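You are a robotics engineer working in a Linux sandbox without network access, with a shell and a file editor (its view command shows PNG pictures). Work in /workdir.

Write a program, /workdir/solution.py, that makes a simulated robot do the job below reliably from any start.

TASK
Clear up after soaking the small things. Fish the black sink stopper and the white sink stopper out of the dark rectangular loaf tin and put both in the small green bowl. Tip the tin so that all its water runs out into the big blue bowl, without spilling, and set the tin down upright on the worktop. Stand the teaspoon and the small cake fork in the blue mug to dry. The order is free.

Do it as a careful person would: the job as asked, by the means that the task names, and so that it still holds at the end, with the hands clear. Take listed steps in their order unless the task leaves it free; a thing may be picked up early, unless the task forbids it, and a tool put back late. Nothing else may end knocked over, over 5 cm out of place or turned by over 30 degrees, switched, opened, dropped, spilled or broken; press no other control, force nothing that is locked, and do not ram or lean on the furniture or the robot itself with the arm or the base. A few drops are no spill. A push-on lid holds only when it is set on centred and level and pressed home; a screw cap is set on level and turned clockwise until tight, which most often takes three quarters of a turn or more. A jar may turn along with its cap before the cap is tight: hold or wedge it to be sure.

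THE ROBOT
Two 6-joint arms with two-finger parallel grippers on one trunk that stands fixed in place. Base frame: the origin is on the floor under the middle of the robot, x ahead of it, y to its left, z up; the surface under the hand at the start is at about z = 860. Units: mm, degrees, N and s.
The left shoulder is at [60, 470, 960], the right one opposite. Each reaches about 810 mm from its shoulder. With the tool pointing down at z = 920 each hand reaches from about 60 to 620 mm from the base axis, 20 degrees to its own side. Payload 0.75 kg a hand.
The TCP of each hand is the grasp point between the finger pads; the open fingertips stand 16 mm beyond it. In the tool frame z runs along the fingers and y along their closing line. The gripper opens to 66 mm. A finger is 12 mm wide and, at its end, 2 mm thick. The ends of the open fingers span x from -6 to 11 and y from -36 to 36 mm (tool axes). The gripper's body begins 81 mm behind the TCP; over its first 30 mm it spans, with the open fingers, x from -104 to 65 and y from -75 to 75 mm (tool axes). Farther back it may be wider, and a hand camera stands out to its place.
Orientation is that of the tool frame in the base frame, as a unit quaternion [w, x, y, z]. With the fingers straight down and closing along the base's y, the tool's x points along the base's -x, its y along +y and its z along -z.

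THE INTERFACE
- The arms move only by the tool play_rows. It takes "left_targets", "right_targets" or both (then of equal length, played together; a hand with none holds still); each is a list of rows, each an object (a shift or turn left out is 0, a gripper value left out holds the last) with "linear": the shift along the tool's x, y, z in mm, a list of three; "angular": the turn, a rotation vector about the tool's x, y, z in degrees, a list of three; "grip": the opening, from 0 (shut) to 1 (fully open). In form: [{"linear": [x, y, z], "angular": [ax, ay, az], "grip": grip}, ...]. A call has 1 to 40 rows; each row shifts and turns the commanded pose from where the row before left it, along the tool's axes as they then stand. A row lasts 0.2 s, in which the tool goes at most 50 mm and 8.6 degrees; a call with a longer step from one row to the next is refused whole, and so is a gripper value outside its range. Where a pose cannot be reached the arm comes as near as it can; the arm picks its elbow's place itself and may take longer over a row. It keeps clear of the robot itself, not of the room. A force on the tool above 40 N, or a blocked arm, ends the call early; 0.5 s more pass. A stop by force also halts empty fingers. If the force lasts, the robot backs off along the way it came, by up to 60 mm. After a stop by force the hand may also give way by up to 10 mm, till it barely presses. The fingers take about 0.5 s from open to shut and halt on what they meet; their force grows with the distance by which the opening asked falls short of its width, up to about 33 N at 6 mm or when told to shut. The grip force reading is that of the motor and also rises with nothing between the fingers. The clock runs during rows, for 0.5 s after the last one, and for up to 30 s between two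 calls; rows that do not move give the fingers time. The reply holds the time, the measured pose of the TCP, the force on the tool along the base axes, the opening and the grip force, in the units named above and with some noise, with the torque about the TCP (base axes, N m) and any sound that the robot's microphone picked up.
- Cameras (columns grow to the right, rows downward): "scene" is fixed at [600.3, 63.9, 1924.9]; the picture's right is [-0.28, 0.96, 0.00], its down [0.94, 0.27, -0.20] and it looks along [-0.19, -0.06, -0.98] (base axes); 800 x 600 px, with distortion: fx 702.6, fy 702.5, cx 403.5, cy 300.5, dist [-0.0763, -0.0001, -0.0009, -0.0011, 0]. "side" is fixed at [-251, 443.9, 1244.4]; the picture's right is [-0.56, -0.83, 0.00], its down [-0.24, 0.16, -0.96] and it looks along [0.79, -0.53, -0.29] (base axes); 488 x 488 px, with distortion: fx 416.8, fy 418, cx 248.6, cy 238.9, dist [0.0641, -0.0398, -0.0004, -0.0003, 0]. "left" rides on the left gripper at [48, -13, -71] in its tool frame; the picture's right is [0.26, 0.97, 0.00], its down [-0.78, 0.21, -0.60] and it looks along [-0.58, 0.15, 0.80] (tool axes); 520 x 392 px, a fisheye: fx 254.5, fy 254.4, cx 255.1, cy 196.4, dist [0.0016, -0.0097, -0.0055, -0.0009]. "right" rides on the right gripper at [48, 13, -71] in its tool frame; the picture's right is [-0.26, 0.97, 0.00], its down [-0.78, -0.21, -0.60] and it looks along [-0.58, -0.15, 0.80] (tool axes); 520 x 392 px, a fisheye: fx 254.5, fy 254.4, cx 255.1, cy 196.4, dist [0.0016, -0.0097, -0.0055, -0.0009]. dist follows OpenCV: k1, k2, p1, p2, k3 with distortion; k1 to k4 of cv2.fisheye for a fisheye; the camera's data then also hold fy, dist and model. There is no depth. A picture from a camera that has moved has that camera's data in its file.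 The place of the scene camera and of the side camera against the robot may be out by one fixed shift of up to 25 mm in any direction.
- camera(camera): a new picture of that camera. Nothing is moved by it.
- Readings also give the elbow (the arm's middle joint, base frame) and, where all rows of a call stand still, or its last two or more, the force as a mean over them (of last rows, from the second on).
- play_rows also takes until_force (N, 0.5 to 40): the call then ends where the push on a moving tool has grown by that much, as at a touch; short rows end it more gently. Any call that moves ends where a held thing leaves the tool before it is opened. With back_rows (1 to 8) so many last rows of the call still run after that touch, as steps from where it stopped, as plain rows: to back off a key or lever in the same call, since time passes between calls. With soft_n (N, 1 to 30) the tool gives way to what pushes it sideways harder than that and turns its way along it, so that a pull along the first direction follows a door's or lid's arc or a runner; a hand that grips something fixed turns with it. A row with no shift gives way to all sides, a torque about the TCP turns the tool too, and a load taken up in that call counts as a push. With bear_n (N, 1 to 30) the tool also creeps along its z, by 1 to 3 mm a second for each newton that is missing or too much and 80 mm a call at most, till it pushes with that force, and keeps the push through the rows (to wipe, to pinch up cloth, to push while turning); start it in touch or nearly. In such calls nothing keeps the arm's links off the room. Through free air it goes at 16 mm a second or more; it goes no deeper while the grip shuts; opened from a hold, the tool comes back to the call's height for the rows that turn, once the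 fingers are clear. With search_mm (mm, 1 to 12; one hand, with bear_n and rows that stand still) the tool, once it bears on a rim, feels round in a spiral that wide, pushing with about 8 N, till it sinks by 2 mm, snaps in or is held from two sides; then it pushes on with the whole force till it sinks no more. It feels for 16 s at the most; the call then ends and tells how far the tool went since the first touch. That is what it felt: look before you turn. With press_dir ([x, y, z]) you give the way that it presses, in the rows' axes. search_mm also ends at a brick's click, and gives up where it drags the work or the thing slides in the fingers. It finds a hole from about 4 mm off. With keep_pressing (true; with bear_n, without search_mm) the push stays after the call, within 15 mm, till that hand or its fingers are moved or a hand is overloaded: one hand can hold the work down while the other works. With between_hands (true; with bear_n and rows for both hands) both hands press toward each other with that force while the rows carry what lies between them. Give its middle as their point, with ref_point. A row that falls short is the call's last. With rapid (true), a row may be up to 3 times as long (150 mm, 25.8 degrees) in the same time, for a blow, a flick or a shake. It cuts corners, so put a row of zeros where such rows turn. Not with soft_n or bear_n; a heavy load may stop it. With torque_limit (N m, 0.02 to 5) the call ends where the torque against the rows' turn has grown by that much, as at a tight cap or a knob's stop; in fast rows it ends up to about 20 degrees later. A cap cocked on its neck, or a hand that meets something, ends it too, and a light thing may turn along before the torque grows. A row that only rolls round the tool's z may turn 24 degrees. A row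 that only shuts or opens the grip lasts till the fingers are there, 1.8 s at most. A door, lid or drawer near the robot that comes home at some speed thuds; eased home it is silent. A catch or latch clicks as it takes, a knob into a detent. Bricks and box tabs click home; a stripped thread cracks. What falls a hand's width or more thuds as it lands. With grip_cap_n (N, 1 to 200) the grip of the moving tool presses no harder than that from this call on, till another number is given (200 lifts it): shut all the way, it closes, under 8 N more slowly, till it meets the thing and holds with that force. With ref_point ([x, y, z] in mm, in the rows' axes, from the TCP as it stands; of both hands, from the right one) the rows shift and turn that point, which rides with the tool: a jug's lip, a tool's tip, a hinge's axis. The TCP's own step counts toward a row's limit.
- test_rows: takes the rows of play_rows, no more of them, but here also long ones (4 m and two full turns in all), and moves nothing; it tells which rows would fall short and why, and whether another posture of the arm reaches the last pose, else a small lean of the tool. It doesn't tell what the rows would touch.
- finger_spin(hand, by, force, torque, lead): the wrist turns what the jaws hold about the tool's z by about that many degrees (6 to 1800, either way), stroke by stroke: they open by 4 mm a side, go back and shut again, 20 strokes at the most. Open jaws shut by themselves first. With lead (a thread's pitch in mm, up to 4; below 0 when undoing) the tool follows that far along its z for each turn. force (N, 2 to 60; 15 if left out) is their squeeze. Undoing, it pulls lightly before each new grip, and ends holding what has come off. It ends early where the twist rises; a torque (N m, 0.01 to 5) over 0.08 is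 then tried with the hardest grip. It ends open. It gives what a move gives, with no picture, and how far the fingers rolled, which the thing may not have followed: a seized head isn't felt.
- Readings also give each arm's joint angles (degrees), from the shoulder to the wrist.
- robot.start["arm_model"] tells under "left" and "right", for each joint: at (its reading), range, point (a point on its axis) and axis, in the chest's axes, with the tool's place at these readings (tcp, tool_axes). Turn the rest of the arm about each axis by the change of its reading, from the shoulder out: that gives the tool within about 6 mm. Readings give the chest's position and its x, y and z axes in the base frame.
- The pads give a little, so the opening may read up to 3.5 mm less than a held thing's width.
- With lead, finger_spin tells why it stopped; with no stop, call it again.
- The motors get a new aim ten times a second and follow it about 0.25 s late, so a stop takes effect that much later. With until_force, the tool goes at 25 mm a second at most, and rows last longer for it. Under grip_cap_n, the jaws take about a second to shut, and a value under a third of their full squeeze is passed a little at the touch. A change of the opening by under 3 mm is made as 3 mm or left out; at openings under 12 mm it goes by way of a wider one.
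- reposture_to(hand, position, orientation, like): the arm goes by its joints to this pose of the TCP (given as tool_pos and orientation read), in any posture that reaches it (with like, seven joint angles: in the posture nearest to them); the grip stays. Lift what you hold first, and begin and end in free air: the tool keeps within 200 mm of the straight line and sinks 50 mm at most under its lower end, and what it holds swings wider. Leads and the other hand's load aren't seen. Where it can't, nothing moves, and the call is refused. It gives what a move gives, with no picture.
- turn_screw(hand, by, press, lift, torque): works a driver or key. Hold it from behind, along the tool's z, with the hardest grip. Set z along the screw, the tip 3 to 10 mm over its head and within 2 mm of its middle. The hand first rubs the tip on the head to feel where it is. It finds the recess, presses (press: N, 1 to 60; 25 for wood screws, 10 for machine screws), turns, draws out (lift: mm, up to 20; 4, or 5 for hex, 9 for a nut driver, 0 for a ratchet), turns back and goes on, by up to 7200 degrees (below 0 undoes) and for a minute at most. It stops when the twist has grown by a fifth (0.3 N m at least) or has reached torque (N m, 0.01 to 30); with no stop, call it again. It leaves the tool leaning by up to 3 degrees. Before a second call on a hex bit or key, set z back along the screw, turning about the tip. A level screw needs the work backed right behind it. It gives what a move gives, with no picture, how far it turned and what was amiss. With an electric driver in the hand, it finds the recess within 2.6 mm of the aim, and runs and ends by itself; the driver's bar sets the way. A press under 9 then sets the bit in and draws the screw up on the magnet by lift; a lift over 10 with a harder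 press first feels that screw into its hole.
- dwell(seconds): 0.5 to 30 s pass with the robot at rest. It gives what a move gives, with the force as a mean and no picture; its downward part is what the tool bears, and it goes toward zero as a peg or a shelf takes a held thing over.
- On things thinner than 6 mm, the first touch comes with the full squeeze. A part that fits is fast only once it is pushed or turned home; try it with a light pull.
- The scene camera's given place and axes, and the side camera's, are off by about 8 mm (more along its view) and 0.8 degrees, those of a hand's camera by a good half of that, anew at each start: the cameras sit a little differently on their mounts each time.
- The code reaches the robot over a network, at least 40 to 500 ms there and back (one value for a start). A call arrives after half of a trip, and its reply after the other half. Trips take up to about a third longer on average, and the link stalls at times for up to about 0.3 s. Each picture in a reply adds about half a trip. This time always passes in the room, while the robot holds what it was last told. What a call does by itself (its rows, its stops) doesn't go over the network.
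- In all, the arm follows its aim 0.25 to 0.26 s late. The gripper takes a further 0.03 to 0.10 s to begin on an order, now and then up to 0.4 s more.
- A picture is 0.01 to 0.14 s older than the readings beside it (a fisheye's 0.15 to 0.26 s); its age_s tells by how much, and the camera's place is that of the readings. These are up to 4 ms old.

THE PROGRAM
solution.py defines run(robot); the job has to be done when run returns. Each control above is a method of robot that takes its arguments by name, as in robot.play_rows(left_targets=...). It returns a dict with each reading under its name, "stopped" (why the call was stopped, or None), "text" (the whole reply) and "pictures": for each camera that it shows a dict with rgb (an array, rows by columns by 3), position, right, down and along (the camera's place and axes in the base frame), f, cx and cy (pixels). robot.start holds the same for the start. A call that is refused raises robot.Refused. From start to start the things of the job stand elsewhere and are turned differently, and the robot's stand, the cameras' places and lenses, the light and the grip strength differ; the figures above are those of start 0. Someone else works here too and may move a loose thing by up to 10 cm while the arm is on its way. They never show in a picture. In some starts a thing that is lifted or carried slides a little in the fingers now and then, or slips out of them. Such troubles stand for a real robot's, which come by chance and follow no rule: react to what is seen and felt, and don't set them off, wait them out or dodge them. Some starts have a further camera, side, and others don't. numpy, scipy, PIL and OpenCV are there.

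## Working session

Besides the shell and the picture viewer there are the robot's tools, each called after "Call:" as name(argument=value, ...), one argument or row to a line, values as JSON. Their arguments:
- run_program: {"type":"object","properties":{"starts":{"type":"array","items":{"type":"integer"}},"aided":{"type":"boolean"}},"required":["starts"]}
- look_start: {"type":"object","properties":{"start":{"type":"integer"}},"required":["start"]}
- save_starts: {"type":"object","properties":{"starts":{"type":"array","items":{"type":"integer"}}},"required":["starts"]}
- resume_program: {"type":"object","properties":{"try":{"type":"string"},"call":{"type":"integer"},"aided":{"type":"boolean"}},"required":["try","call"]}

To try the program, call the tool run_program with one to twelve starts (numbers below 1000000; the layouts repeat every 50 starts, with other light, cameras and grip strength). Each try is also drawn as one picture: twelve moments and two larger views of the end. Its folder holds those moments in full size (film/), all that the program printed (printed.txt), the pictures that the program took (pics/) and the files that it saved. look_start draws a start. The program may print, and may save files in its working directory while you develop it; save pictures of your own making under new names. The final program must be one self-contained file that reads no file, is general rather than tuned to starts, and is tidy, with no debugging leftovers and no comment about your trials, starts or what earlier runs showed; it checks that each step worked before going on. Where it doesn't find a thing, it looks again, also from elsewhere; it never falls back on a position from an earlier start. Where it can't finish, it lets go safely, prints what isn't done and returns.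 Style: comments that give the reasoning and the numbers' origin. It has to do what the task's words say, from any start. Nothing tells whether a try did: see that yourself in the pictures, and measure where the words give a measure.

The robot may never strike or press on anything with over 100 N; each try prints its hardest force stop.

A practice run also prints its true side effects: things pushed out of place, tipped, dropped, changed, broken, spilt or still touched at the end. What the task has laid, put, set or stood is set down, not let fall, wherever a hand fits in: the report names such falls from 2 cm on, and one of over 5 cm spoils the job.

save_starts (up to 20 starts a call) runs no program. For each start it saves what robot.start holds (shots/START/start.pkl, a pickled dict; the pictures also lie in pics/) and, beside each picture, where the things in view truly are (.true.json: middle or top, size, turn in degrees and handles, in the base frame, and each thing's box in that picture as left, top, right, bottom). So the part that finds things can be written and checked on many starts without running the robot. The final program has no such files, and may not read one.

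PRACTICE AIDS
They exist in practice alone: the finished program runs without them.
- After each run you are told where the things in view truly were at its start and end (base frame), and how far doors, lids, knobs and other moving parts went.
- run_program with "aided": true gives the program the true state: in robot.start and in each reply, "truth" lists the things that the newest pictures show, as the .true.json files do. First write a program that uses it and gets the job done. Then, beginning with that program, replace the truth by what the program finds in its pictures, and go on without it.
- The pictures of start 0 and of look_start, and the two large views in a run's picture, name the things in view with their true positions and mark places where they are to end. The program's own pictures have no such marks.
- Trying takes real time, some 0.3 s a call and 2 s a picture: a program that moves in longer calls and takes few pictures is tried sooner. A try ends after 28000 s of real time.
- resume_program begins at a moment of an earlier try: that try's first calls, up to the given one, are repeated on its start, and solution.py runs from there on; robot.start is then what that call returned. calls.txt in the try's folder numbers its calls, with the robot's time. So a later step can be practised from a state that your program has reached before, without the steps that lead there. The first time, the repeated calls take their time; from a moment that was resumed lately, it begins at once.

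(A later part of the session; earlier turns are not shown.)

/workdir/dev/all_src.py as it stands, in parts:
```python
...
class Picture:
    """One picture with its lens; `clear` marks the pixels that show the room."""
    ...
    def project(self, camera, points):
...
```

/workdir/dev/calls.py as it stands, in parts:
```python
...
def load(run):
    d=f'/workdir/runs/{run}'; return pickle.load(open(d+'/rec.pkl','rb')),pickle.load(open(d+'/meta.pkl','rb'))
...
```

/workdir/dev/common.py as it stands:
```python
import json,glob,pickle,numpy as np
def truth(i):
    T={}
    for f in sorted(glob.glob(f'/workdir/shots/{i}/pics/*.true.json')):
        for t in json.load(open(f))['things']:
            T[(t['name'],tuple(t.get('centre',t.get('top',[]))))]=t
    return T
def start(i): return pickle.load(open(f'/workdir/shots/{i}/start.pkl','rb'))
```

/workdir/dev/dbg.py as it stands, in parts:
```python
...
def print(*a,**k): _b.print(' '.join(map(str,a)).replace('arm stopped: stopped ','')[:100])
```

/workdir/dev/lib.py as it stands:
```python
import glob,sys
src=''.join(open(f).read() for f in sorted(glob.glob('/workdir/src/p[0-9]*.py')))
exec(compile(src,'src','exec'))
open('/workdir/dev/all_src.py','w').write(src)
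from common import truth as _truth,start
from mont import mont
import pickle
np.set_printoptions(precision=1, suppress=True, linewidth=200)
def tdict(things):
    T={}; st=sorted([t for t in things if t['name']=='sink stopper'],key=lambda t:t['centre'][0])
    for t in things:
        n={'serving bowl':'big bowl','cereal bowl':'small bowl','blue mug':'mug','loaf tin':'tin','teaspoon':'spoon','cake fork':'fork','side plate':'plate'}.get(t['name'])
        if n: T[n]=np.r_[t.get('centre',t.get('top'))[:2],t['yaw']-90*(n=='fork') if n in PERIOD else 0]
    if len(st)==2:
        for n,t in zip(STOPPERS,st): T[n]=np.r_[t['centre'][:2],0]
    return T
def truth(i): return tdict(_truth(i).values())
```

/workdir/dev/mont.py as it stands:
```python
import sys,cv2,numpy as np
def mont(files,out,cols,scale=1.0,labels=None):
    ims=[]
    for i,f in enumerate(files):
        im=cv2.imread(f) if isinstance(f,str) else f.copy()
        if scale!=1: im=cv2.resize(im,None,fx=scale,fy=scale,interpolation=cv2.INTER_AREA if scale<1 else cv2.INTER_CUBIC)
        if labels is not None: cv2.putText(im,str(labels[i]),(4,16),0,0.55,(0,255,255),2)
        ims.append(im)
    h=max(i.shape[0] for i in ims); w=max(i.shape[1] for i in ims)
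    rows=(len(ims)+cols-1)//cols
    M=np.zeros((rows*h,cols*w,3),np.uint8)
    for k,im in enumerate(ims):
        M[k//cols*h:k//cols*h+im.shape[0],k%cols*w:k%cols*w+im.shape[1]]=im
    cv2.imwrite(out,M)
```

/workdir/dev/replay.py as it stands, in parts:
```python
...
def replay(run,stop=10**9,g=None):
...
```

```bash
cd /workdir; cat src/p08* src/p09* src/p10*; cat dev/build.sh dev/none.py dev/e12.py dev/t29.py
```

```text
# ---------------------------------------------------------------------------------------------
# The tin
# ---------------------------------------------------------------------------------------------

WALL_OPENING = 44.0
# The wall reads 3 to 4 mm. When the tin slides down, its flange parts the fingers further.
WALL_WIDTHS = (1.5, 4.6)
# The walls slope by 10 degrees and the flange stands out beyond them. At this lean the outer
# finger meets the flange and, 50 mm lower, the wall, so that the tin can't sag in the grip.
WALL_LEAN, WALL_DEPTH = 14.0, 50.0
# Heights of the tin's lowest point. It pours from 25 mm above the big bowl's rim. It is carried
# higher, since it would hang some 60 mm lower if it slid down to the fingertips.
POUR_HEIGHT, CARRY_HEIGHT = 985.0, 1025.0
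# Water that stands 25 mm deep reaches a corner's rim at 20 degrees, and since the walls slope
# the last of it has left at 80.
FIRST_TILT, LAST_TILT = 14.0, 102.0
# The tilts at which the bowl is looked at again, and the degrees a second on the way to each.
POUR_STAGES = ((26.0, 6), (40.0, 5), (58.0, 6), (80.0, 10), (LAST_TILT, 14))
TIN_CORNERS = np.array([(sx * x, sy * y, z) for sx in (1, -1) for sy in (1, -1)
                        for x, y, z in ((*TIN_HALF, TIN_TOP), (*(TIN_HALF - 16), WORKTOP))])


def tipped(tilt, way):
    """The tin's pose at this tilt, for a way to pour: (downhill, heading, swerve, x, y).

    It is tipped toward its corner in the direction `downhill`. That corner's lip stays over
    (x, y), short of it by the 25 mm that the stream carries. It points to `heading` at first, and
    turns by `swerve` on the way.
    """
    downhill, heading, swerve, x, y = np.moveaxis(way, -1, 0)
    along = np.stack([np.cos(np.radians(downhill)), np.sin(np.radians(downhill))], -1)
    lip = np.sign(along) * (TIN_HALF - 17.6) + 14 * along
    pose = (turn(z=heading + swerve * (tilt - FIRST_TILT) / (LAST_TILT - FIRST_TILT)) @ shift(-25)
            @ turn(y=tilt) @ turn(z=-downhill) @ shift(-lip[..., 0], -lip[..., 1], -TIN_TOP))
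    return shift(x, y, POUR_HEIGHT - apply(pose, TIN_CORNERS)[..., 2].min(-1)) @ pose


def plan_pour(arm, grip, lifted):
    """The way to pour with this grip, starting from the tin's pose `lifted`."""
    bowl = origin(arm.world["big bowl"])[:2]
    downhill, twist, swerve, nearer = choices(
        downhill=[a + b for a in (0, 180) for b in (-60, -45, -30, 30, 45, 60)],
        twist=np.arange(-75, 76, 15.0), swerve=np.arange(-75, 76, 25.0), nearer=[0, 20, 40, 55])
    ways = np.c_[downhill, bearing(lifted[:2, 0]) + twist + downhill, swerve,
                 bowl + nearer[:, None] * unit(SHOULDER[arm.side][:2] - bowl)]
    tilts = np.array([FIRST_TILT, 30, 50, 75, LAST_TILT])
    tools = tipped(tilts[:, None], ways) @ grip
    joints = arm.world.read_joints(arm.side, np.concatenate([0 * tools[:1] + lifted @ grip, tools]))
    travel = np.abs(np.diff(joints, axis=0)).max(-1)
    # Over a long side the water would come in a broad sheet, so the lip is best led lengthwise.
    cost = (arm.strain(tools).max(0) + (travel.sum(0) / 250)**2 + TOO_COSTLY * (travel.max(0) > 120)
            + (nearer / 45)**4 + (swerve / 120)**2 + 0.5 * np.sin(np.radians(downhill))**4)
    few = np.argsort(cost)[:100]
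    return Plan(ways[few], cost[few] + arm.crowding(tools[:, few], 5, BESIDE_TIN).max(0))


def plan_tin(arm):
    """The grip on the middle of a long wall, in the tin's frame, that is best for pouring."""
    tin = arm.world["tin"]
    lifted = shift(z=CARRY_HEIGHT - WORKTOP) @ tin
    wall, roll, slant = choices(wall=[0, 180], roll=[0, 180], slant=np.arange(-27, 28, 9.0))
    grips = (turn(z=wall) @ shift(0, TIN_HALF[1] - 4, TIN_TOP) @ turn(x=-WALL_LEAN)
             @ shift(z=-WALL_DEPTH) @ pointing(0, slant, roll) @ shift(-3, 0, -16))
    cost = (arm.strain(tin @ grips) + arm.strain(lifted @ grips) + (slant / 40)**2
            + arm.crowding(tin @ grips, WALL_OPENING, BESIDE_TIN))
    return Plan(grips, cost, lambda grip: plan_pour(arm, grip, lifted).cost)


def free_place(arm, place, grip):
    """A place for the tin near this one, with room to the other vessels."""
    x, y = choices(x=np.arange(-60, 61, 6.0), y=np.arange(-120, 121, 6.0))
    places = shift(x, y) @ place
    room = arm.world.gaps(apply(places, OUTLINE["tin"][:, 0]), BESIDE_TIN).min(-1)
    cost = shortage(room, 5, 35) + arm.strain(places @ grip) + (np.hypot(x, y) / 60)**2
    return Plan(places, cost).best("set the tin down")


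def has_slid(arm):
    return arm.opening > WALL_WIDTHS[1]


def carry_tin(arm, poses, **pace):
    arm.glide(poses, **pace)
    arm.retrim()
    if has_slid(arm):
        raise Setback("it has slid in the fingers")


def pour_out(lookout, arm, grip, lifted, way_back):
    """Tip the tin over the big bowl. Each leg that is begun adds its return to `way_back`."""
    lookout.look(arm, "big bowl")
    way = plan_pour(arm, grip, lifted).best("pour into the big bowl")
    ready = tipped(FIRST_TILT, way) @ grip
    over_bowl = arm.above(ready, CARRY_HEIGHT - POUR_HEIGHT)
    way_back.append(lifted @ grip)
    carry_tin(arm, over_bowl, speed=60, spin=12)
    way_back.append(over_bowl)
    carry_tin(arm, ready, speed=50, rest=1)
    reached = FIRST_TILT
    for tilt, spin in POUR_STAGES:
        if lookout.look(arm, "big bowl") > 15:
            raise Moved("the big bowl has moved")
        poses = tipped(np.linspace(reached, tilt, 4), way) @ grip
        way_back.append(shift(z=22) @ poses[1::-1])  # as much as it sinks when the joints turn back
        carry_tin(arm, poses[1:], speed=60, spin=spin)
        reached = tilt
    arm.play([], rest=15)  # 3 s for the last drops
    lookout.done.add("tin")


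def set_tin_down(lookout, arm, grip, place, way_back):
    for poses in way_back[::-1]:
        arm.glide(shift(z=20 * has_slid(arm)) @ poses, speed=80, spin=20)
        arm.retrim()
    if way_back:
        try:
            lookout.look(arm, "big bowl")
        except Moved:
            lookout.survey(names=ROUND)
        place = free_place(arm, place, grip)
    arm.lower(place @ grip)
    lookout.let_go(arm, WALL_OPENING)
    lookout.world.note("tin", [*origin(place)[:2], bearing(place[:2, 0])])
    arm.glide(arm.tool @ shift(z=-80))


def empty_tin(lookout, name):
    world = lookout.world
    arm, grip = lookout.size_up(name, plan_tin)
    lookout.close_in(arm, name, grip @ shift(z=[-110, -70, -40, -14, 0]), WALL_OPENING)
    lookout.take_hold(arm, name, WALL_WIDTHS, np.c_[TIN_CORNERS, np.zeros(8)])
    # The big bowl's rim may nearly overhang the tin, which therefore moves aside as it rises.
    place, way_back = free_place(arm, world[name], grip), []
    lifted = shift(z=CARRY_HEIGHT - WORKTOP) @ place
    arm.trim = np.zeros(6)
    try:
        carry_tin(arm, [shift(z=30) @ world[name] @ grip, shift(z=80) @ place @ grip], speed=50)
        carry_tin(arm, lifted @ grip, speed=50, rest=1)
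        pour_out(lookout, arm, grip, lifted, way_back)
    finally:
        if len(arm.load):
            set_tin_down(lookout, arm, grip, place, way_back)


# ---------------------------------------------------------------------------------------------
# The cutlery
# ---------------------------------------------------------------------------------------------

HANDLE_OPENING = 26.0  # 7 mm to spare on either side of a handle
HANDLE_WIDTHS = (4.0, 13.0)  # one that has rolled onto its edge reads 2 mm, and is let go again
# A piece is best held this far from its middle: standing in the mug, that is 25 mm above the rim.
HANDLE_SPOT = -42.0
DRAG_COST = 2.5  # a piece is only dragged about if taking it where it lies would cost more


def plan_cutlery_release(arm, grip, second):
    """The tool's pose, in the mug's frame, that stands a held piece in it head down."""
    facing, tilt = choices(facing=np.arange(0, 360, 10.0), tilt=[5, 10, 15, 20, 25])
    # The piece's top leans away from the hand, so that it falls clear of the fingers. The second
    # piece is let go a little higher, since it comes to rest on the head of the first.
    tip = shift(12, 0, MUG_FLOOR + (13 if second else 7))
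    poses = turn(z=facing) @ tip @ turn(y=90 - tilt) @ shift(-CUTLERY_HALF, 0, -WORKTOP - 5) @ grip
    mug = arm.world["mug"]
    cost = arm.strain(mug @ poses) + arm.strain(shift(z=120) @ mug @ poses) + ((tilt - 15) / 20)**2
    few = np.argsort(cost)[:40]
    return Plan(poses[few], cost[few] + arm.crowding(mug @ poses[few], HANDLE_OPENING))


def plan_cutlery(arm, place, second):
    """The grip, in a piece's frame, that takes it from this place into the mug."""
    lean, sway, roll = choices(lean=np.arange(-30, 41, 5.0), sway=[0, -4, 4, -7, 7], roll=[0, 180])
    # The hand's rail is level with the mug's rim, and swaying aside takes its end up and away.
    # But a flat handle that is pinched edge to edge rolls over from a sway of about 7 degrees on.
    # The fingertips meet the worktop: with a lean by a corner (they are 10 mm wide), with a sway
    # by one finger.
    height = 5 * np.sin(np.radians(abs(lean))) + HANDLE_OPENING / 2 * np.sin(np.radians(abs(sway)))
    grips = (shift(HANDLE_SPOT, 0, WORKTOP + height) @ turn(x=sway) @ pointing(0, lean, roll)
             @ shift(-3, 0, -16))
    tools = place @ grips
    cost = (arm.strain(tools) + arm.strain(shift(z=120) @ tools) + arm.crowding(tools, HANDLE_OPENING)
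            + (lean / 50)**2 + (sway / 5)**4)
    if second:  # brushing the first piece does no harm, so this never forbids a grip
        cost += np.minimum(arm.crowding(tools, HANDLE_OPENING, STANDING_CUTLERY), 6)
    return Plan(grips, cost, lambda grip: plan_cutlery_release(arm, grip, second).cost)


def plan_dragging(arm, name, goal):
    """The pose, in a piece's frame, in which the shut fingertips press on it to drag it to the goal."""
    spot, heading, lean, roll = choices(spot=[-58, -44, -30, 46], heading=np.arange(0, 360, 30.0),
                                        lean=[0, 20, 40], roll=np.arange(0, 360, 30.0))
    _, across, rising = pointing(heading, lean, roll)[:, :3, 0].T  # the line of the fingertips' edge
    corner = 3 - np.clip(25 * rising, -5, 5)  # where that isn't level, its lower end presses
    presses = shift(spot, 0, WORKTOP + 5) @ pointing(heading, lean, roll) @ shift(-corner, 0, -16)
    # A spoon rolls away from under the fingers unless their edge lies across its handle.
    cost = (lean / 50)**2 + (1 - across**2) + (spot > 0) / 2
    first = arm.world[name] @ presses
    few = np.argsort(cost + arm.strain(first) + arm.crowding(first, 0))[:150]
    tools = between(arm.world[name], goal, np.linspace(0, 1, 7))[:, None] @ presses[few]
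    return Plan(presses[few], cost[few] + (arm.strain(tools) + arm.crowding(tools, 0)).max(0))


def easiest_place(lookout, name, second):
    """From where a piece is best taken: where it lies, or a free place that it can be dragged to."""
    world = lookout.world
    x, y = choices(x=np.arange(-180, 91, 30.0), y=np.arange(-150, 151, 30.0))
    own = apply(world[name], OUTLINE[name][::3, 0])
    others = np.concatenate([apply(world[other], OUTLINE[other][:, 0]) for other in world.lying - {name}])
    there = apply(shift(x, y), own)
    room = np.minimum(world.gaps(there), length(there[:, :, None, :2] - others[:, :2]).min(-1)).min(-1)
    # The worktop's front edge isn't looked for, but it lies beyond all that stands on it.
    too_near = there[..., 0].min(-1) < min(others[:, 0].min(), own[:, 0].min())
    cost = DRAG_COST + (np.hypot(x, y) / 80)**2 + shortage(room, 6, 40) + TOO_COSTLY * too_near

    def effort(place):
        taking = min(plan_cutlery(arm, place, second).cost for arm in lookout.arms.values())
        if taking >= TOO_COSTLY or np.allclose(place, world[name]):
            return taking
        return taking + min(plan_dragging(arm, name, place).cost for arm in lookout.arms.values())

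    return Plan(shift(x, y) @ world[name], cost * (np.hypot(x, y) > 0), effort).best(f"take the {name}")


def drag(lookout, name, goal):
    """Draw a piece along under the fingertips, which cling to it better than the worktop does."""
    world = lookout.world
    arm, press = lookout.size_up(name, lambda arm: plan_dragging(arm, name, goal))
    lookout.close_in(arm, name, shift(z=[90, 45]) @ press, HANDLE_OPENING)
    arm.glide(world[name] @ shift(z=12) @ press, speed=50, opening=0)
    arm.retrim()
    arm.touch_down(world[name] @ press)
    pressing = shift(z=-5) @ arm.tool  # 5 to 10 N, as soft as the arm is
    arm.glide([pressing, shift(*origin(goal) - origin(world[name])) @ pressing], speed=30)
    lookout.park(arm)
    lookout.find(name)


def stand_cutlery(lookout, name):
    world, second = lookout.world, bool(lookout.done & set(CUTLERY))
    for _ in range(3):
        goal = easiest_place(lookout, name, second)
        if np.allclose(goal, world[name]):
            break
        drag(lookout, name, goal)
    arm, grip = lookout.size_up(name, lambda arm: plan_cutlery(arm, world[name], second))
    lookout.close_in(arm, name, shift(z=[90, 45, 12]) @ grip, HANDLE_OPENING)
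    arm.touch_down(world[name] @ grip)
    lookout.take_hold(arm, name, HANDLE_WIDTHS, outline_balls(name, 3))
    # The tip enters 11 mm from the mug's near wall. If the head has sagged in the grip by up to
    # 30 degrees, it then still finds the mouth, which is 70 mm wide.
    lookout.bring(arm, "mug", lambda: plan_cutlery_release(arm, grip, second), [140, 100, 35], short=12)
    lookout.let_go(arm, HANDLE_OPENING)


# ---------------------------------------------------------------------------------------------
# The job
# ---------------------------------------------------------------------------------------------

# The spoon goes into the mug first, since the fork's narrow head slips in beside it more easily.
CHORES = {**dict.fromkeys(STOPPERS, move_stopper), "tin": empty_tin, **dict.fromkeys(CUTLERY, stand_cutlery)}
ROUNDS, ATTEMPTS = 2, 4
# The change of tone, over a fiftieth of a vessel's mouth, that shows something new in it. Grain
# makes up to half of this; clear water changes the least.
ARRIVAL = {"small bowl": 20.0, "big bowl": 7.0, "mug": 15.0}


def do_chore(lookout, name):
    """Do one chore, and see that it has worked."""
    home = HOME[name]
    lookout.find(name, home)
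    before = lookout.inside(home)
    CHORES[name](lookout, name)
    lookout.done.add(name)
    lookout.withdraw()
    seen = lookout.survey()
    lookout.done -= seen - {"tin"}  # what lies about, or has fallen out again, isn't done
    after = lookout.inside(home)
    change = np.percentile(np.abs(after - before * np.median(after / before)), 98)
    if name == "tin":
        if change < ARRIVAL[home]:  # tipping it once more would bring no more water
            lookout.faults.append("the tin was tipped right over, but no water is seen in the big bowl")
    elif change < ARRIVAL[home] or name not in lookout.done:
        lookout.done.discard(name)
        raise Setback(f"it isn't seen in the {home}")


def persist(lookout, name, step):
    """Try a step till it has worked, clearing the hands away after each setback."""
    for _ in range(ATTEMPTS):
        try:
            return step()
        except (Setback, lookout.robot.Refused) as setback:
            print(f"{name}: {setback}")
            if name in lookout.world.lying:
                lookout.doubted[name].append(lookout.world.known[name][:2])
            lookout.withdraw()
            if isinstance(setback, Lost) or name in lookout.done:
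                return


def run(robot):
    lookout = Lookout(robot)
    persist(lookout, "looking round", lookout.calibrate)
    for name in list(CHORES) * ROUNDS:
        # A stopper that is still in the tin would go out with the water.
        waiting = name == "tin" and any(lookout.in_tin(stopper) for stopper in STOPPERS)
        if name not in lookout.done and not waiting:
            persist(lookout, name, lambda: do_chore(lookout, name))
    faults = lookout.faults + [f"the {name} isn't cleared" for name in CHORES if name not in lookout.done]
    if "tin" not in lookout.survey():
        faults.append("the tin isn't seen to stand upright")
    print("Not done: " + "; ".join(faults) if faults else "All done.")
#!/bin/bash
# build.sh extra.py : library parts 1..N plus an experiment
cd /workdir; cat src/p[0-9]*.py ${1:+dev/dbg.py dev/$1} > solution.py; [ -n "$1" ] && echo "run=recorded(run)" >> solution.py; python -m py_compile solution.py && wc -l solution.py


# one piece sags by 27 degrees in the grip; the other is let go beside the mug once
CHORES={k:v for k,v in CHORES.items() if k in CUTLERY}
_take=Lookout.take_hold; _bring=Lookout.bring; _S={}
def _rng(s):
    if 'rng' not in _S:
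        _S['rng']=np.random.default_rng(int(s.robot.start["right_contact_force"][0]*10+s.robot.start["left_contact_force"][1]*100+5000))
        _S['sag']=CUTLERY[_S['rng'].random()<0.6]; _S['drop']=[n for n in CUTLERY if n!=_S['sag']][0]
    return _S['rng']
def _th(s,arm,name,widths,balls):
    _rng(s); _S['name']=name
    if name==_S['sag']:
        _S['sag']=None; t=arm.tool; P=s.world[name]@shift(HANDLE_SPOT,0,WORKTOP+2)
        new=P@shift(z=1.5)@turn(y=-27)@inverse(P)@t
        arm.glide([shift(z=12)@t,shift(z=12)@new],speed=40); arm.retrim(); arm.touch_down(new)
        _take(s,arm,name,widths,balls); print('sagged',name)
    else: _take(s,arm,name,widths,balls)
def _br(s,arm,vessel,plan,heights,short=0):
    if _S['name']==_S['drop']:
        _S['drop']=None; arm.rise(); rel=s.world['mug']@plan().best('x'); a=bearing(-rel[:2,2])+_rng(s).uniform(-110,110)
        arm.swing(shift(65*np.cos(np.radians(a)),65*np.sin(np.radians(a)),95)@rel,rest=1); s.let_go(arm,30)
        raise Setback('dropped at %d'%a)
    _bring(s,arm,vessel,plan,heights,short)
Lookout.take_hold=_th; Lookout.bring=_br
_drag=drag
def drag(lookout,name,goal):
    a=lookout.world.known[name].copy(); _drag(lookout,name,goal); print('drag',a,'goal',origin(goal)[:2],'now',lookout.world.known[name])
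"""crops of the scene picture after the first drop"""
from calls import *
ims=[];lab=[]
for run in sorted(glob.glob('/workdir/runs/034*')):
    run=run.split('/')[-1]; L,M=load(run)
    i=[i for i in range(1,len(L)) if any(x.startswith('_br') for x in M[i]) and any('let_go' in x for x in M[i])][0]
    j=[j for j in range(i,len(L)) if L[j][0]=='camera' and L[j][1]['camera']=='scene'][0]
    r=L[j][2]; p=Picture(r['pictures']['scene']); mug=[t for t in r['truth'] if t['name']=='blue mug'][0]['top']
    c=p.project(p.given,np.array([np.array(mug)+[60,-130,0]]))[0].astype(int); x=np.clip(c[0]-150,0,500); y=np.clip(c[1]-130,0,340)
    im=(255*(p.rgb[y:y+260,x:x+300,::-1]/255.)**.7).astype('uint8'); ims.append(cv2.resize(im,None,fx=1.5,fy=1.5,interpolation=cv2.INTER_CUBIC)); lab.append(f'{run[-2:]} {j}')
    print(run,j,[(t['name'],t['centre'],t['yaw'],t['tilt']) for t in r['truth'] if t['name'] in('teaspoon','cake fork')])
mont(ims,'z.png',4,1,lab)
```

```bash
cd /workdir/dev; cat > t29.py <<'E'
"""crops of the scene picture after the first drop"""
from calls import *
ims=[];lab=[]
for run in sorted(glob.glob('/workdir/runs/034*')):
    run=run.split('/')[-1]; L,M=load(run)
    i=[i for i in range(1,len(L)) if any(x.startswith('_br') for x in M[i]) and any('let_go' in x for x in M[i])][0]
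    j=[j for j in range(i,len(L)) if L[j][0]=='camera' and L[j][1]['camera']=='scene'][0]
    r=L[j][2]; p=Picture(r['pictures']['scene']); mug=[t for k in range(j,0,-1) for t in (L[k][2].get('truth') or []) if t['name']=='blue mug'][0]['top']
    c=p.project(p.given,np.array([np.array(mug)+[100,-160,0]]))[0].astype(int); x=np.clip(c[0]-180,0,440); y=np.clip(c[1]-150,0,300)
    im=(255*(p.rgb[y:y+300,x:x+360,::-1]/255.)**.7).astype('uint8'); ims.append(cv2.resize(im,None,fx=1.3,fy=1.3,interpolation=cv2.INTER_CUBIC)); lab.append(f'{run[-2:]} {j}')
    print(run,j,[(t['name'],t['centre'],t['yaw'],t['tilt']) for t in r['truth'] if t['name'] in('teaspoon','cake fork')])
mont(ims,'z.png',4,1,lab)
E
python t29.py; cat calls.py dbg.py; ls ../runs | tail -12; cat ../runs/034_start60/printed.txt
```

```text
034_start59 97 [('teaspoon', [519.0, -1.0, 930.0], -167.0, 68), ('cake fork', [451.0, -18.0, 927.0], -89.0, 164)]
034_start60 38 [('teaspoon', [625.0, -116.0, 867.0], -157.0, 18), ('cake fork', [490.0, -289.0, 863.0], 0.0, 89)]
034_start62 61 [('teaspoon', [589.0, -11.0, 867.0], 169.0, 0), ('cake fork', [490.0, -289.0, 863.0], 0.0, 89)]
034_start64 72 [('teaspoon', [587.0, -117.0, 924.0], 54.0, 127), ('cake fork', [537.0, -6.0, 900.0], 20.0, 123)]
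034_start66 50 [('teaspoon', [662.0, -40.0, 868.0], -113.0, 176), ('cake fork', [490.0, -289.0, 863.0], 0.0, 89)]
034_start68 38 [('teaspoon', [425.0, -29.0, 868.0], -69.0, 176), ('cake fork', [440.0, -289.0, 863.0], 0.0, 89)]
034_start72 83 [('teaspoon', [606.0, 4.0, 928.0], -121.0, 62), ('cake fork', [704.0, -41.0, 863.0], -70.0, 89)]
034_start75 86 [('teaspoon', [500.0, -45.0, 928.0], -92.0, 61), ('cake fork', [415.0, 14.0, 863.0], 27.0, 89)]
from lib import *
def load(run):
    d=f'/workdir/runs/{run}'; return pickle.load(open(d+'/rec.pkl','rb')),pickle.load(open(d+'/meta.pkl','rb'))
def where(m): return '>'.join(x.split(':')[0][:9]+(':'+x.split(':')[1] if k==0 else '') for k,x in enumerate([x for x in m if x.split(':')[0] not in('run','play','follow','<lambda>','picture','persist')]))
if __name__=='__main__':
  L,M=load(sys.argv[1]); a,b=int(sys.argv[2]),int(sys.argv[3]); name=sys.argv[4] if len(sys.argv)>4 else '###'
  cmd={s:read_pose(L[0][2],s) for s in SHOULDER}
  for i,(n,k,r) in enumerate(L):
    t=['%s y%d t%s'%(np.array(t['centre']).astype(int),t['yaw'],t.get('tilt')) for t in (r.get('truth') or []) if name in t['name'] and 'centre' in t]
    if n!='play_rows':
        if a<=i<=b and len(sys.argv)>5: print(i,k.get('camera',n),*t)
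        continue
    for s in SHOULDER:
        if s+'_targets' not in k: continue
        for row in k[s+'_targets']: cmd[s]=cmd[s]@shift(*row.get('linear',[0,0,0]))@turn(*row.get('angular',[0,0,0]))
        R=read_pose(r,s); I=lambda v:str(np.round(v).astype(int).tolist()).replace(' ','')
        if a<=i<=b: print(i,where(M[i]),'t%.0f'%r['t'],'n%d'%len(k[s+'_targets']),I(origin(R)),'lag',I(difference(R,cmd[s])),'q',I(joints_for(s,R)),'w',r[s+'_grip_width'],'F',I(r[s+'_contact_force']),*t,(r['stopped'] or '')[:70])
        if r['stopped']: cmd[s]=R
np.set_printoptions(precision=1, suppress=True, linewidth=200)
import pickle as _pickle, sys as _sys
class Recorder:
    def __init__(s,robot): s.robot=robot; s.start=robot.start; s.Refused=robot.Refused; s.log=[('start',{},robot.start)]; s.meta=[None]
    def __getattr__(s,name):
        def call(**kw):
            r=getattr(s.robot,name)(**kw); s.log.append((name,kw,r))
            f=_sys._getframe(1); st=[]; arm=None
            while f and f.f_code.co_name!='recorded_run':
                st.append('%s:%d'%(f.f_code.co_name,f.f_lineno)); f=f.f_back
            s.meta.append(st[::-1])
            return r
        return call
def recorded(fn):
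    def recorded_run(robot):
        if type(robot).__name__=='Replay': return fn(robot)
        r=Recorder(robot)
        try: return fn(r)
        finally:
            _pickle.dump(r.log,open('rec.pkl','wb')); _pickle.dump(r.meta,open('meta.pkl','wb'))
    return recorded_run
import builtins as _b
def print(*a,**k): _b.print(' '.join(map(str,a)).replace('arm stopped: stopped ','')[:100])
032_start60
032_start61
033_start50
033_start52
034_start59
034_start60
034_start62
034_start64
034_start66
034_start68
034_start72
034_start75
spoon: dropped at -100
drag [ 756.2 -422.1  101.2] goal [ 606.2 -422.1] now [ 480.5 -270.5  269.7]
spoon: the spoon isn't where it was
fork: there is no way to take the fork
fork: there is no way to take the fork
fork: there is no way to take the fork
fork: there is no way to take the fork
fork: there is no way to take the fork
fork: there is no way to take the fork
fork: there is no way to take the fork
fork: there is no way to take the fork
Not done: the fork isn't cleared
```

View /workdir/dev/z.png

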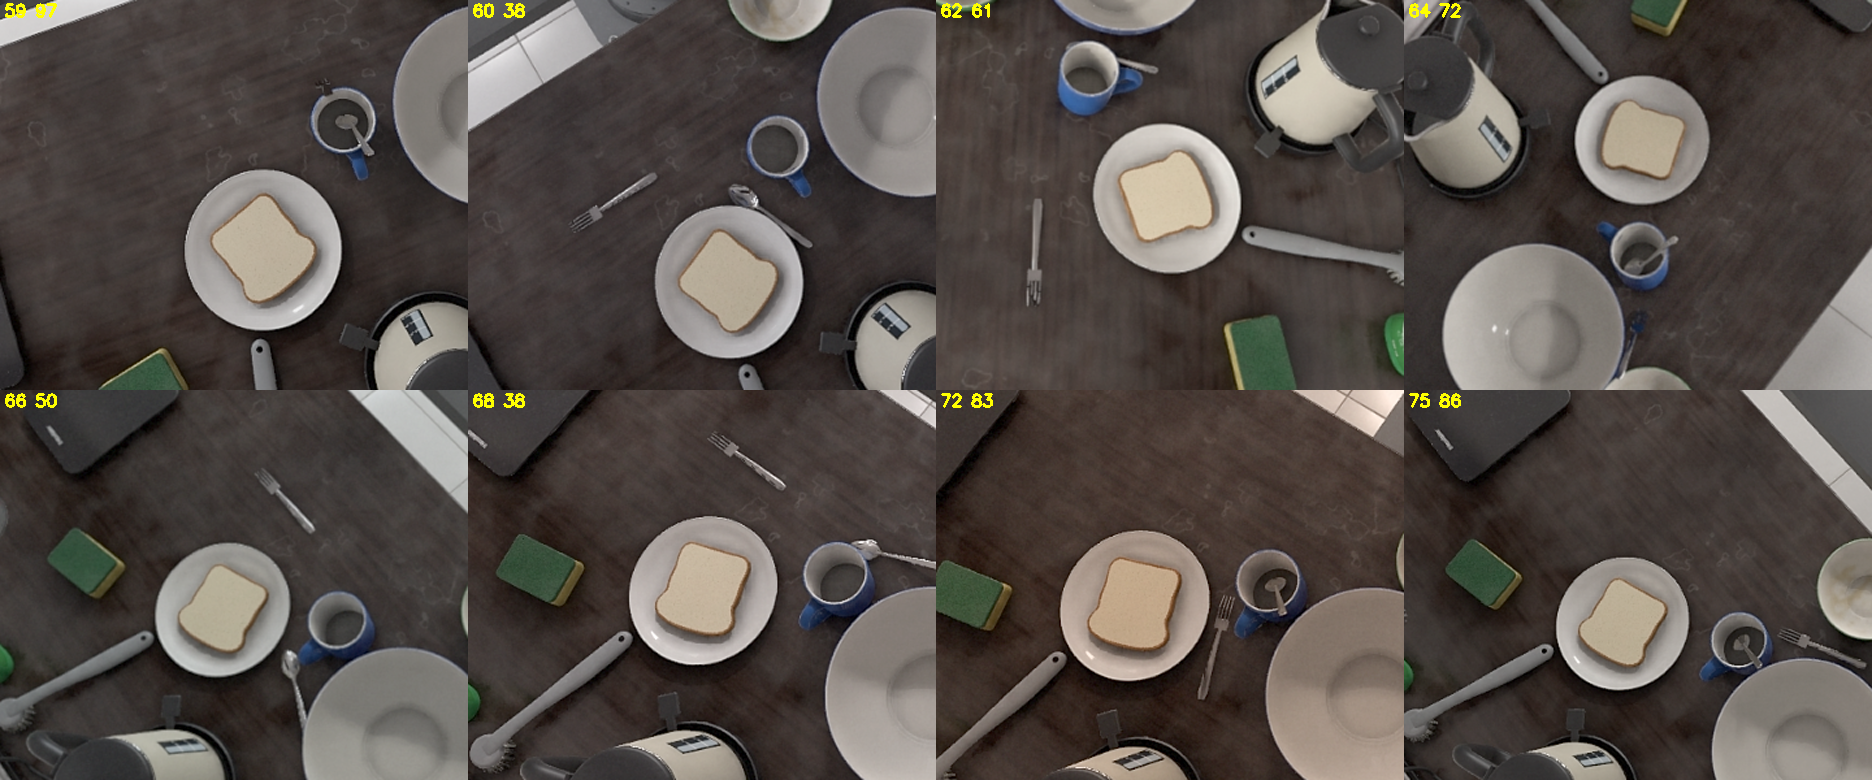

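```bash
cd /workdir/dev; cat lib.py | head -40; cat > t30.py <<'E'
import json,glob,numpy as np,collections
D=collections.defaultdict(list)
for d in sorted(glob.glob('/workdir/shots/*')):
    s=int(d.split('/')[-1]) if d.split('/')[-1].isdigit() else None
    if s is None or s>=40: continue
    f=glob.glob(d+'/pics/*scene*.true.json')
    if not f: continue
    T=json.load(open(f[0]))
    T=T if isinstance(T,list) else T.get('things',T)
    for t in T:
        c=t.get('centre') or t.get('top')
        D[t['name']].append(list(c)+[t.get('yaw',0)]+list(t.get('size',[0,0,0])))
for k,v in D.items():
    v=np.array(v,float); print(k,len(v),'x',v[:,0].min(),v[:,0].max(),'y',v[:,1].min(),v[:,1].max(),'z',v[:,2].mean().round(),'yaw',v[:,3].min(),v[:,3].max(),'size',v[0,4:])
E
python t30.py; for s in 59 60 62; do cat ../runs/034_start$s/printed.txt | head -8; done
```

```text
import glob,sys
src=''.join(open(f).read() for f in sorted(glob.glob('/workdir/src/p[0-9]*.py')))
exec(compile(src,'src','exec'))
open('/workdir/dev/all_src.py','w').write(src)
from common import truth as _truth,start
from mont import mont
import pickle
np.set_printoptions(precision=1, suppress=True, linewidth=200)
def tdict(things):
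    T={}; st=sorted([t for t in things if t['name']=='sink stopper'],key=lambda t:t['centre'][0])
    for t in things:
        n={'serving bowl':'big bowl','cereal bowl':'small bowl','blue mug':'mug','loaf tin':'tin','teaspoon':'spoon','cake fork':'fork','side plate':'plate'}.get(t['name'])
        if n: T[n]=np.r_[t.get('centre',t.get('top'))[:2],t['yaw']-90*(n=='fork') if n in PERIOD else 0]
    if len(st)==2:
        for n,t in zip(STOPPERS,st): T[n]=np.r_[t['centre'][:2],0]
    return T
def truth(i): return tdict(_truth(i).values())
sink stopper 80 x 430.0 630.0 y 180.0 380.0 z 877.0 yaw -90.0 -90.0 size [48. 48. 26.]
cereal bowl 40 x 300.0 450.0 y -82.0 206.0 z 894.0 yaw -180.0 173.0 size [150. 148.  68.]
loaf tin 40 x 480.0 580.0 y 180.0 380.0 z 895.0 yaw 0.0 0.0 size [250. 130.  70.]
serving bowl 40 x 530.0 645.0 y -30.0 170.0 z 910.0 yaw -90.0 90.0 size [250. 246. 100.]
dark worktop 40 x 610.0 710.0 y -50.0 150.0 z 860.0 yaw -90.0 -90.0 size [1440.  680.]
teaspoon 40 x 327.0 477.0 y -406.0 36.0 z 867.0 yaw -177.0 174.0 size [140.  29.  14.]
blue mug 39 x 410.0 638.0 y -210.0 -10.0 z 867.0 yaw -175.0 171.0 size [51. 51.]
cake fork 40 x 440.0 540.0 y -439.0 -239.0 z 863.0 yaw 0.0 0.0 size [ 20.   6. 138.]
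tumbler 40 x 380.0 480.0 y -800.0 -600.0 z 906.0 yaw -90.0 -90.0 size [80. 78. 92.]
kitchen scale tare button 29 x 474.0 574.0 y -735.0 -635.0 z 879.0 yaw 0.0 0.0 size [0. 0. 0.]
kitchen scale 12 x 560.0 610.0 y -630.0 -580.0 z 869.0 yaw -90.0 -90.0 size [170. 220.  18.]
toaster browning dial 2 x 612.0 612.0 y 550.0 550.0 z 898.0 yaw 0.0 0.0 size [0. 0. 0.]
mug 7 x 405.0 518.0 y -210.0 3.0 z 907.0 yaw -175.0 171.0 size [116.  78.  95.]
toaster cancel button 1 x 615.0 615.0 y 610.0 610.0 z 898.0 yaw 0.0 0.0 size [0. 0. 0.]
slice of bread 2 x 614.0 614.0 y -361.0 -361.0 z 873.0 yaw 0.0 0.0 size [0. 0. 0.]
side plate 2 x 615.0 615.0 y -360.0 -360.0 z 870.0 yaw -90.0 -90.0 size [200. 197.  20.]
spoon: the spoon has moved
spoon: the left arm stopped in row 8 (left hand): the force on the tool passed its limit at 42 N (th
fork: dropped at -176
fork: the fork has moved
drag [ 706.6 -383.6  466.4] goal [ 586.6 -383.6] now [511.9 -90.4 495.7]
fork: the fork isn't where it was
fork: the fork isn't where it was
fork: the fork isn't where it was
spoon: dropped at -100
drag [ 756.2 -422.1  101.2] goal [ 606.2 -422.1] now [ 480.5 -270.5  269.7]
spoon: the spoon isn't where it was
fork: there is no way to take the fork
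fork: there is no way to take the fork
fork: there is no way to take the fork
fork: there is no way to take the fork
fork: there is no way to take the fork
spoon: the spoon isn't where it was
drag [475.3 -34.7 289.8] goal [415.3 -94.7] now [ 411.4 -100.5  282.9]
spoon: dropped at 125
drag [ 738.9 -370.8  104.1] goal [ 588.9 -400.8] now [ 484.5 -265.8  272.3]
drag [ 784.  -494.5  293.5] goal [ 664.  -524.5] now [733.1  63.2 393.1]
fork: there is no way to take the fork
fork: there is no way to take the fork
fork: there is no way to take the fork
```

```bash
cd /workdir/dev; cat fake.py replay.py why.py | head -90
```

```text
from lib import *
from common import truth as _truth
class Rb: pass
def fake(i,T=None):
    r=Rb(); r.start=start(i); K=Lookout(r)
    T=T or truth(i)
    if 'plate' not in T: T['plate']=T['tin']*[1,1,0]+[135,-540,0]
    if 'mug' not in T: T['mug']=T['tin']*[1,1,0]+[20,-390,0]
    y=[t['yaw'] for t in _truth(i).values() if t['name']=='blue mug']; T['mug'][2]=y[0] if y else 0
    for n,v in T.items(): K.world.note(n,v)
    return K,T
import sys,glob,pickle
class End(Exception): pass
class Replay:
    replay=True
    class Refused(Exception): pass
    def __init__(s,run,stop=10**9):
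        s.log=pickle.load(open(f'/workdir/runs/{run}/rec.pkl','rb')); s.start=s.log[0][2]; s.i=0; s.stop=stop
    def __getattr__(s,name):
        def call(**kw):
            s.i+=1
            if s.i>=len(s.log) or s.i>s.stop: raise End('end')
            while name!='camera' and s.log[s.i][0]=='camera': print('skip',s.i); s.i+=1
            n,k,r=s.log[s.i]
            if name=='camera' and k.get('camera')!=kw['camera']:
                print('reuse at',s.i); j=s.i
                while s.log[j][0]=='camera' and s.log[j][1]['camera']!=kw['camera']: j+=1
                if s.log[j][0]=='camera': s.i=j; return s.log[j][2]
                s.i-=1; return [x[2] for x in s.log[:s.i+1] if x[0]=='camera' and x[1]['camera']==kw['camera']][-1]
            if n!=name or k.get('camera')!=kw.get('camera'): raise End(f'diverged at {s.i}: {n} vs {name}')
            return r
        return call
def load():
    g={}; exec(compile(open('/workdir/solution.py').read(),'/workdir/solution.py','exec'),g); return g
def replay(run,stop=10**9,g=None):
    g=g or load()
    try: g['run'](Replay(run,stop))
    except Exception as e:
        print('ended:',type(e).__name__,e); tb=e.__traceback__; fr={}
        while tb: fr[tb.tb_frame.f_code.co_name]=tb.tb_frame.f_locals; tb=tb.tb_next
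        return g,fr
    return g,None
"""why.py RUN CALL : replay up to the call and draw the last two pictures with masks and the believed outlines"""
import sys,cv2,numpy as np,glob
import replay as R
from mont import mont
def why(run,stop,last=2,crop=True):
    g=R.load(); g['print']=lambda *a,**k:None; shots=[]; L=g['Lookout']; orig=L.picture
    def pic(s,camera,*a,**k):
        p=orig(s,camera,*a,**k); shots.append((s.robot.i,camera,p,s,g['copy'].deepcopy(s.world))); del shots[:-last]; return p
    L.picture=pic
    g,fr=R.replay(run,stop,g); ims=[]; lab=[]
    for i,cam,p,K,W in shots:
        im=(255*(p.rgb[...,::-1]/255.)**.7*(0.6+0.4*p.clear[...,None])).astype('uint8'); im=cv2.resize(im,None,fx=2,fy=2,interpolation=cv2.INTER_CUBIC)
        for n in W.lying:
            px=p.project(W.camera(cam,p),g['apply'](W[n],g['OUTLINE'][n][:,0])); v=W.in_view(cam,p,n)
            for (x,y),ok in zip(px,v):
                if abs(x)<2000 and abs(y)<2000: cv2.circle(im,(int(2*x+.5),int(2*y+.5)),1,(0,255,0) if ok else (0,0,255),-1)
        if cam=='scene' and crop:
            c=p.project(W.camera(cam,p),np.array([[*W.known[crop][:2],930.]]) if isinstance(crop,str) else np.array([[520,0,900.]]))[0]*2
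            x=int(np.clip(c[0]-400,0,800)); y=int(np.clip(c[1]-300,0,600)); im=im[y:y+600,x:x+800]
        else: im=cv2.resize(im,(800,600),interpolation=cv2.INTER_AREA)
        ims.append(im); lab.append(f'{run} {i} {cam}')
    return ims,lab,g,fr
if __name__=='__main__':
    A=sys.argv[1:]; ims=[]; lab=[]
    for a in A:
        r,s,n,*c=a.split(','); i,l,_,_=why(r,int(s),int(n),c[0] if c else True); ims+=i; lab+=l
    mont([cv2.resize(i,None,fx=.75,fy=.75,interpolation=cv2.INTER_AREA) for i in ims],'/workdir/dev/z.png',2 if len(ims)<5 else 3,1,lab)
```

```bash
cd /workdir/dev; cmp s034.py ../solution.py; cat > t31.py <<'E'
"""which searches gave cutlery places, with scores"""
import sys,numpy as np,replay as R
np.set_printoptions(precision=2,suppress=True,linewidth=200)
g=R.load(); L=g['Lookout']; P=g['Picture']; ta=L.tell_apart; se=P.search; S={}
def search(s,eye,name,lo,hi,pull=0.):
    m=se(s,eye,name,lo,hi,pull); S[name]=m; return m
def tell(s,pic,eye,names):
    r=ta(s,pic,eye,names)
    for n in names:
        if n in g['CUTLERY']: print(s.robot.i,s.robot.log[s.robot.i][1]['camera'],n,'->',r.get(n),'|',' '.join('%.2f(%d,%d,%d)'%tuple(m) for m in S[n][:4]))
    return r
P.search=search; L.tell_apart=tell
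R.replay(sys.argv[1],int(sys.argv[2]),g)
E
(python t31.py 034_start60 110 > /tmp/a.txt &  python t31.py 034_start62 130 > /tmp/b.txt; wait); cat /tmp/a.txt; echo; cat /tmp/b.txt
```

```text
7 scene spoon -> [438. -92. 120.] | 0.96(438,-92,120) 0.82(500,-282,268) 0.74(462,-130,304) 0.65(500,-228,88)
7 scene fork -> [ 500. -284.  268.] | 0.93(500,-284,268) 0.89(438,-92,120) 0.75(498,-250,92) 0.68(462,-132,304)
22 scene spoon -> [ 418. -100.  124.] | 0.96(418,-100,124) 0.82(486,-288,272) 0.74(444,-138,304) 0.67(484,-234,88)
22 scene fork -> [ 484. -290.  272.] | 0.92(484,-290,272) 0.88(418,-100,124) 0.75(484,-256,92) 0.69(484,-234,92)
spoon: dropped at -100
38 scene spoon -> None | 0.83(486,-286,272) 0.72(618,-112,204) 0.68(486,-234,88) 0.59(434,280,180)
38 scene fork -> [ 486. -290.  272.] | 0.92(486,-290,272) 0.75(484,-256,92) 0.74(622,-110,200) 0.70(486,-234,92)
40 left spoon -> None | 0.72(676,388,16) 0.66(528,286,176) 0.59(500,400,176) 0.58(280,-218,100)
42 left spoon -> [ 748. -408.  108.] | 0.87(748,-408,108) 0.76(536,-152,104) 0.59(286,336,88) 0.58(504,44,260)
58 scene spoon -> None | 0.84(486,-286,272) 0.72(620,-110,200) 0.66(486,-234,88) 0.58(436,282,180)
58 scene fork -> [ 486. -290.  272.] | 0.91(486,-290,272) 0.76(618,-110,200) 0.75(484,-256,92) 0.66(486,-234,92)
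60 left spoon -> None | 0.72(666,386,16) 0.62(530,288,176) 0.60(500,400,176) 0.59(282,-228,100)
62 left spoon -> None | 0.78(534,-150,104) 0.58(504,50,260) 0.57(286,338,88) 0.54(766,-400,108)
64 left spoon -> [ 480. -274.  268.] | 0.90(480,-274,268) 0.72(260,478,92) 0.71(264,150,92) 0.71(262,132,268)
drag [ 756.2 -422.1  101.2] goal [ 606.2 -422.1] now [ 480.5 -270.5  269.7]
spoon: the spoon isn't where it was
80 scene spoon -> None | 0.85(414,-272,252) 0.74(434,-220,68) 0.72(618,-112,204) 0.60(434,282,180)
80 scene fork -> [ 414. -274.  252.] | 0.94(414,-274,252) 0.79(618,-110,200) 0.65(424,-244,68) 0.64(432,-226,68)
82 left spoon -> [ 412. -258.  252.] | 0.87(412,-258,252) 0.73(672,388,16) 0.64(530,288,176) 0.61(282,-240,100)
ended: End end

7 scene spoon -> [ 442. -102.  284.] | 0.98(442,-102,284) 0.80(468,-294,272) 0.77(732,-444,280) 0.70(468,-262,88)
7 scene fork -> [ 466. -296.  272.] | 0.90(442,-102,284) 0.86(466,-296,272) 0.76(466,-270,92) 0.74(736,-444,284)
22 scene spoon -> [462. -92. 284.] | 0.97(462,-92,284) 0.80(488,-288,272) 0.76(752,-432,280) 0.70(488,-314,272)
22 scene fork -> [ 486. -286.  272.] | 0.91(462,-92,284) 0.87(486,-286,272) 0.77(486,-258,92) 0.74(756,-432,284)
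spoon: the spoon isn't where it was
32 scene spoon -> [476. -36. 288.] | 0.96(476,-36,288) 0.83(488,-284,272) 0.77(754,-430,280) 0.71(488,-314,272)
32 scene fork -> [ 488. -286.  272.] | 0.89(488,-286,272) 0.89(476,-34,288) 0.76(488,-258,92) 0.75(756,-430,284)
45 scene spoon -> [ 412. -102.  284.] | 0.96(412,-102,284) 0.82(488,-286,272) 0.77(754,-430,280) 0.71(488,-314,272)
45 scene fork -> [ 486. -284.  272.] | 0.93(412,-102,284) 0.85(486,-284,272) 0.76(486,-258,92) 0.75(756,-430,284)
drag [475.3 -34.7 289.8] goal [415.3 -94.7] now [ 411.4 -100.5  282.9]
spoon: dropped at 125
61 scene spoon -> None | 0.82(488,-284,272) 0.78(752,-430,280) 0.76(584,-6,164) 0.69(488,-252,88)
61 scene fork -> [ 486. -284.  272.] | 0.87(486,-284,272) 0.75(756,-430,284) 0.75(486,-258,92) 0.75(606,-10,164)
63 left spoon -> None | 0.71(672,386,16) 0.67(480,-252,272) 0.66(528,286,176) 0.61(286,-274,100)
65 left spoon -> [ 750. -410.  108.] | 0.86(750,-410,108) 0.68(288,336,88) 0.57(664,288,128) 0.54(284,294,264)
82 scene spoon -> None | 0.81(488,-282,272) 0.75(584,-6,164) 0.70(760,-432,288) 0.70(488,-312,272)
82 scene fork -> [ 486. -284.  272.] | 0.87(486,-284,272) 0.76(588,-4,164) 0.75(486,-256,92) 0.73(760,-430,108)
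84 left spoon -> [ 484. -274.  272.] | 0.93(484,-274,272) 0.68(678,388,16) 0.66(478,-314,264) 0.62(480,-214,96)
drag [ 738.9 -370.8  104.1] goal [ 588.9 -400.8] now [ 484.5 -265.8  272.3]
117 scene spoon -> None | 0.71(586,-8,164) 0.70(760,-430,288) 0.67(608,-12,164) 0.64(570,-34,208)
117 scene fork -> None | 0.74(762,-432,108) 0.73(588,-4,164) 0.71(608,-10,164) 0.61(570,-34,208)
118 scene spoon -> None | 0.72(584,-6,164) 0.70(760,-430,288) 0.65(608,-12,164) 0.63(570,-34,208)
118 scene fork -> None | 0.74(762,-432,108) 0.73(588,-4,164) 0.60(568,-34,212) 0.59(292,-178,84)
120 left fork -> None | 0.68(690,390,16) 0.66(672,384,12) 0.62(286,-284,100) 0.62(432,346,84)
122 left fork -> [ 768. -458.  292.] | 0.86(768,-458,292) 0.85(778,-480,116) 0.60(514,50,268) 0.59(488,372,184)
ended: End end
```

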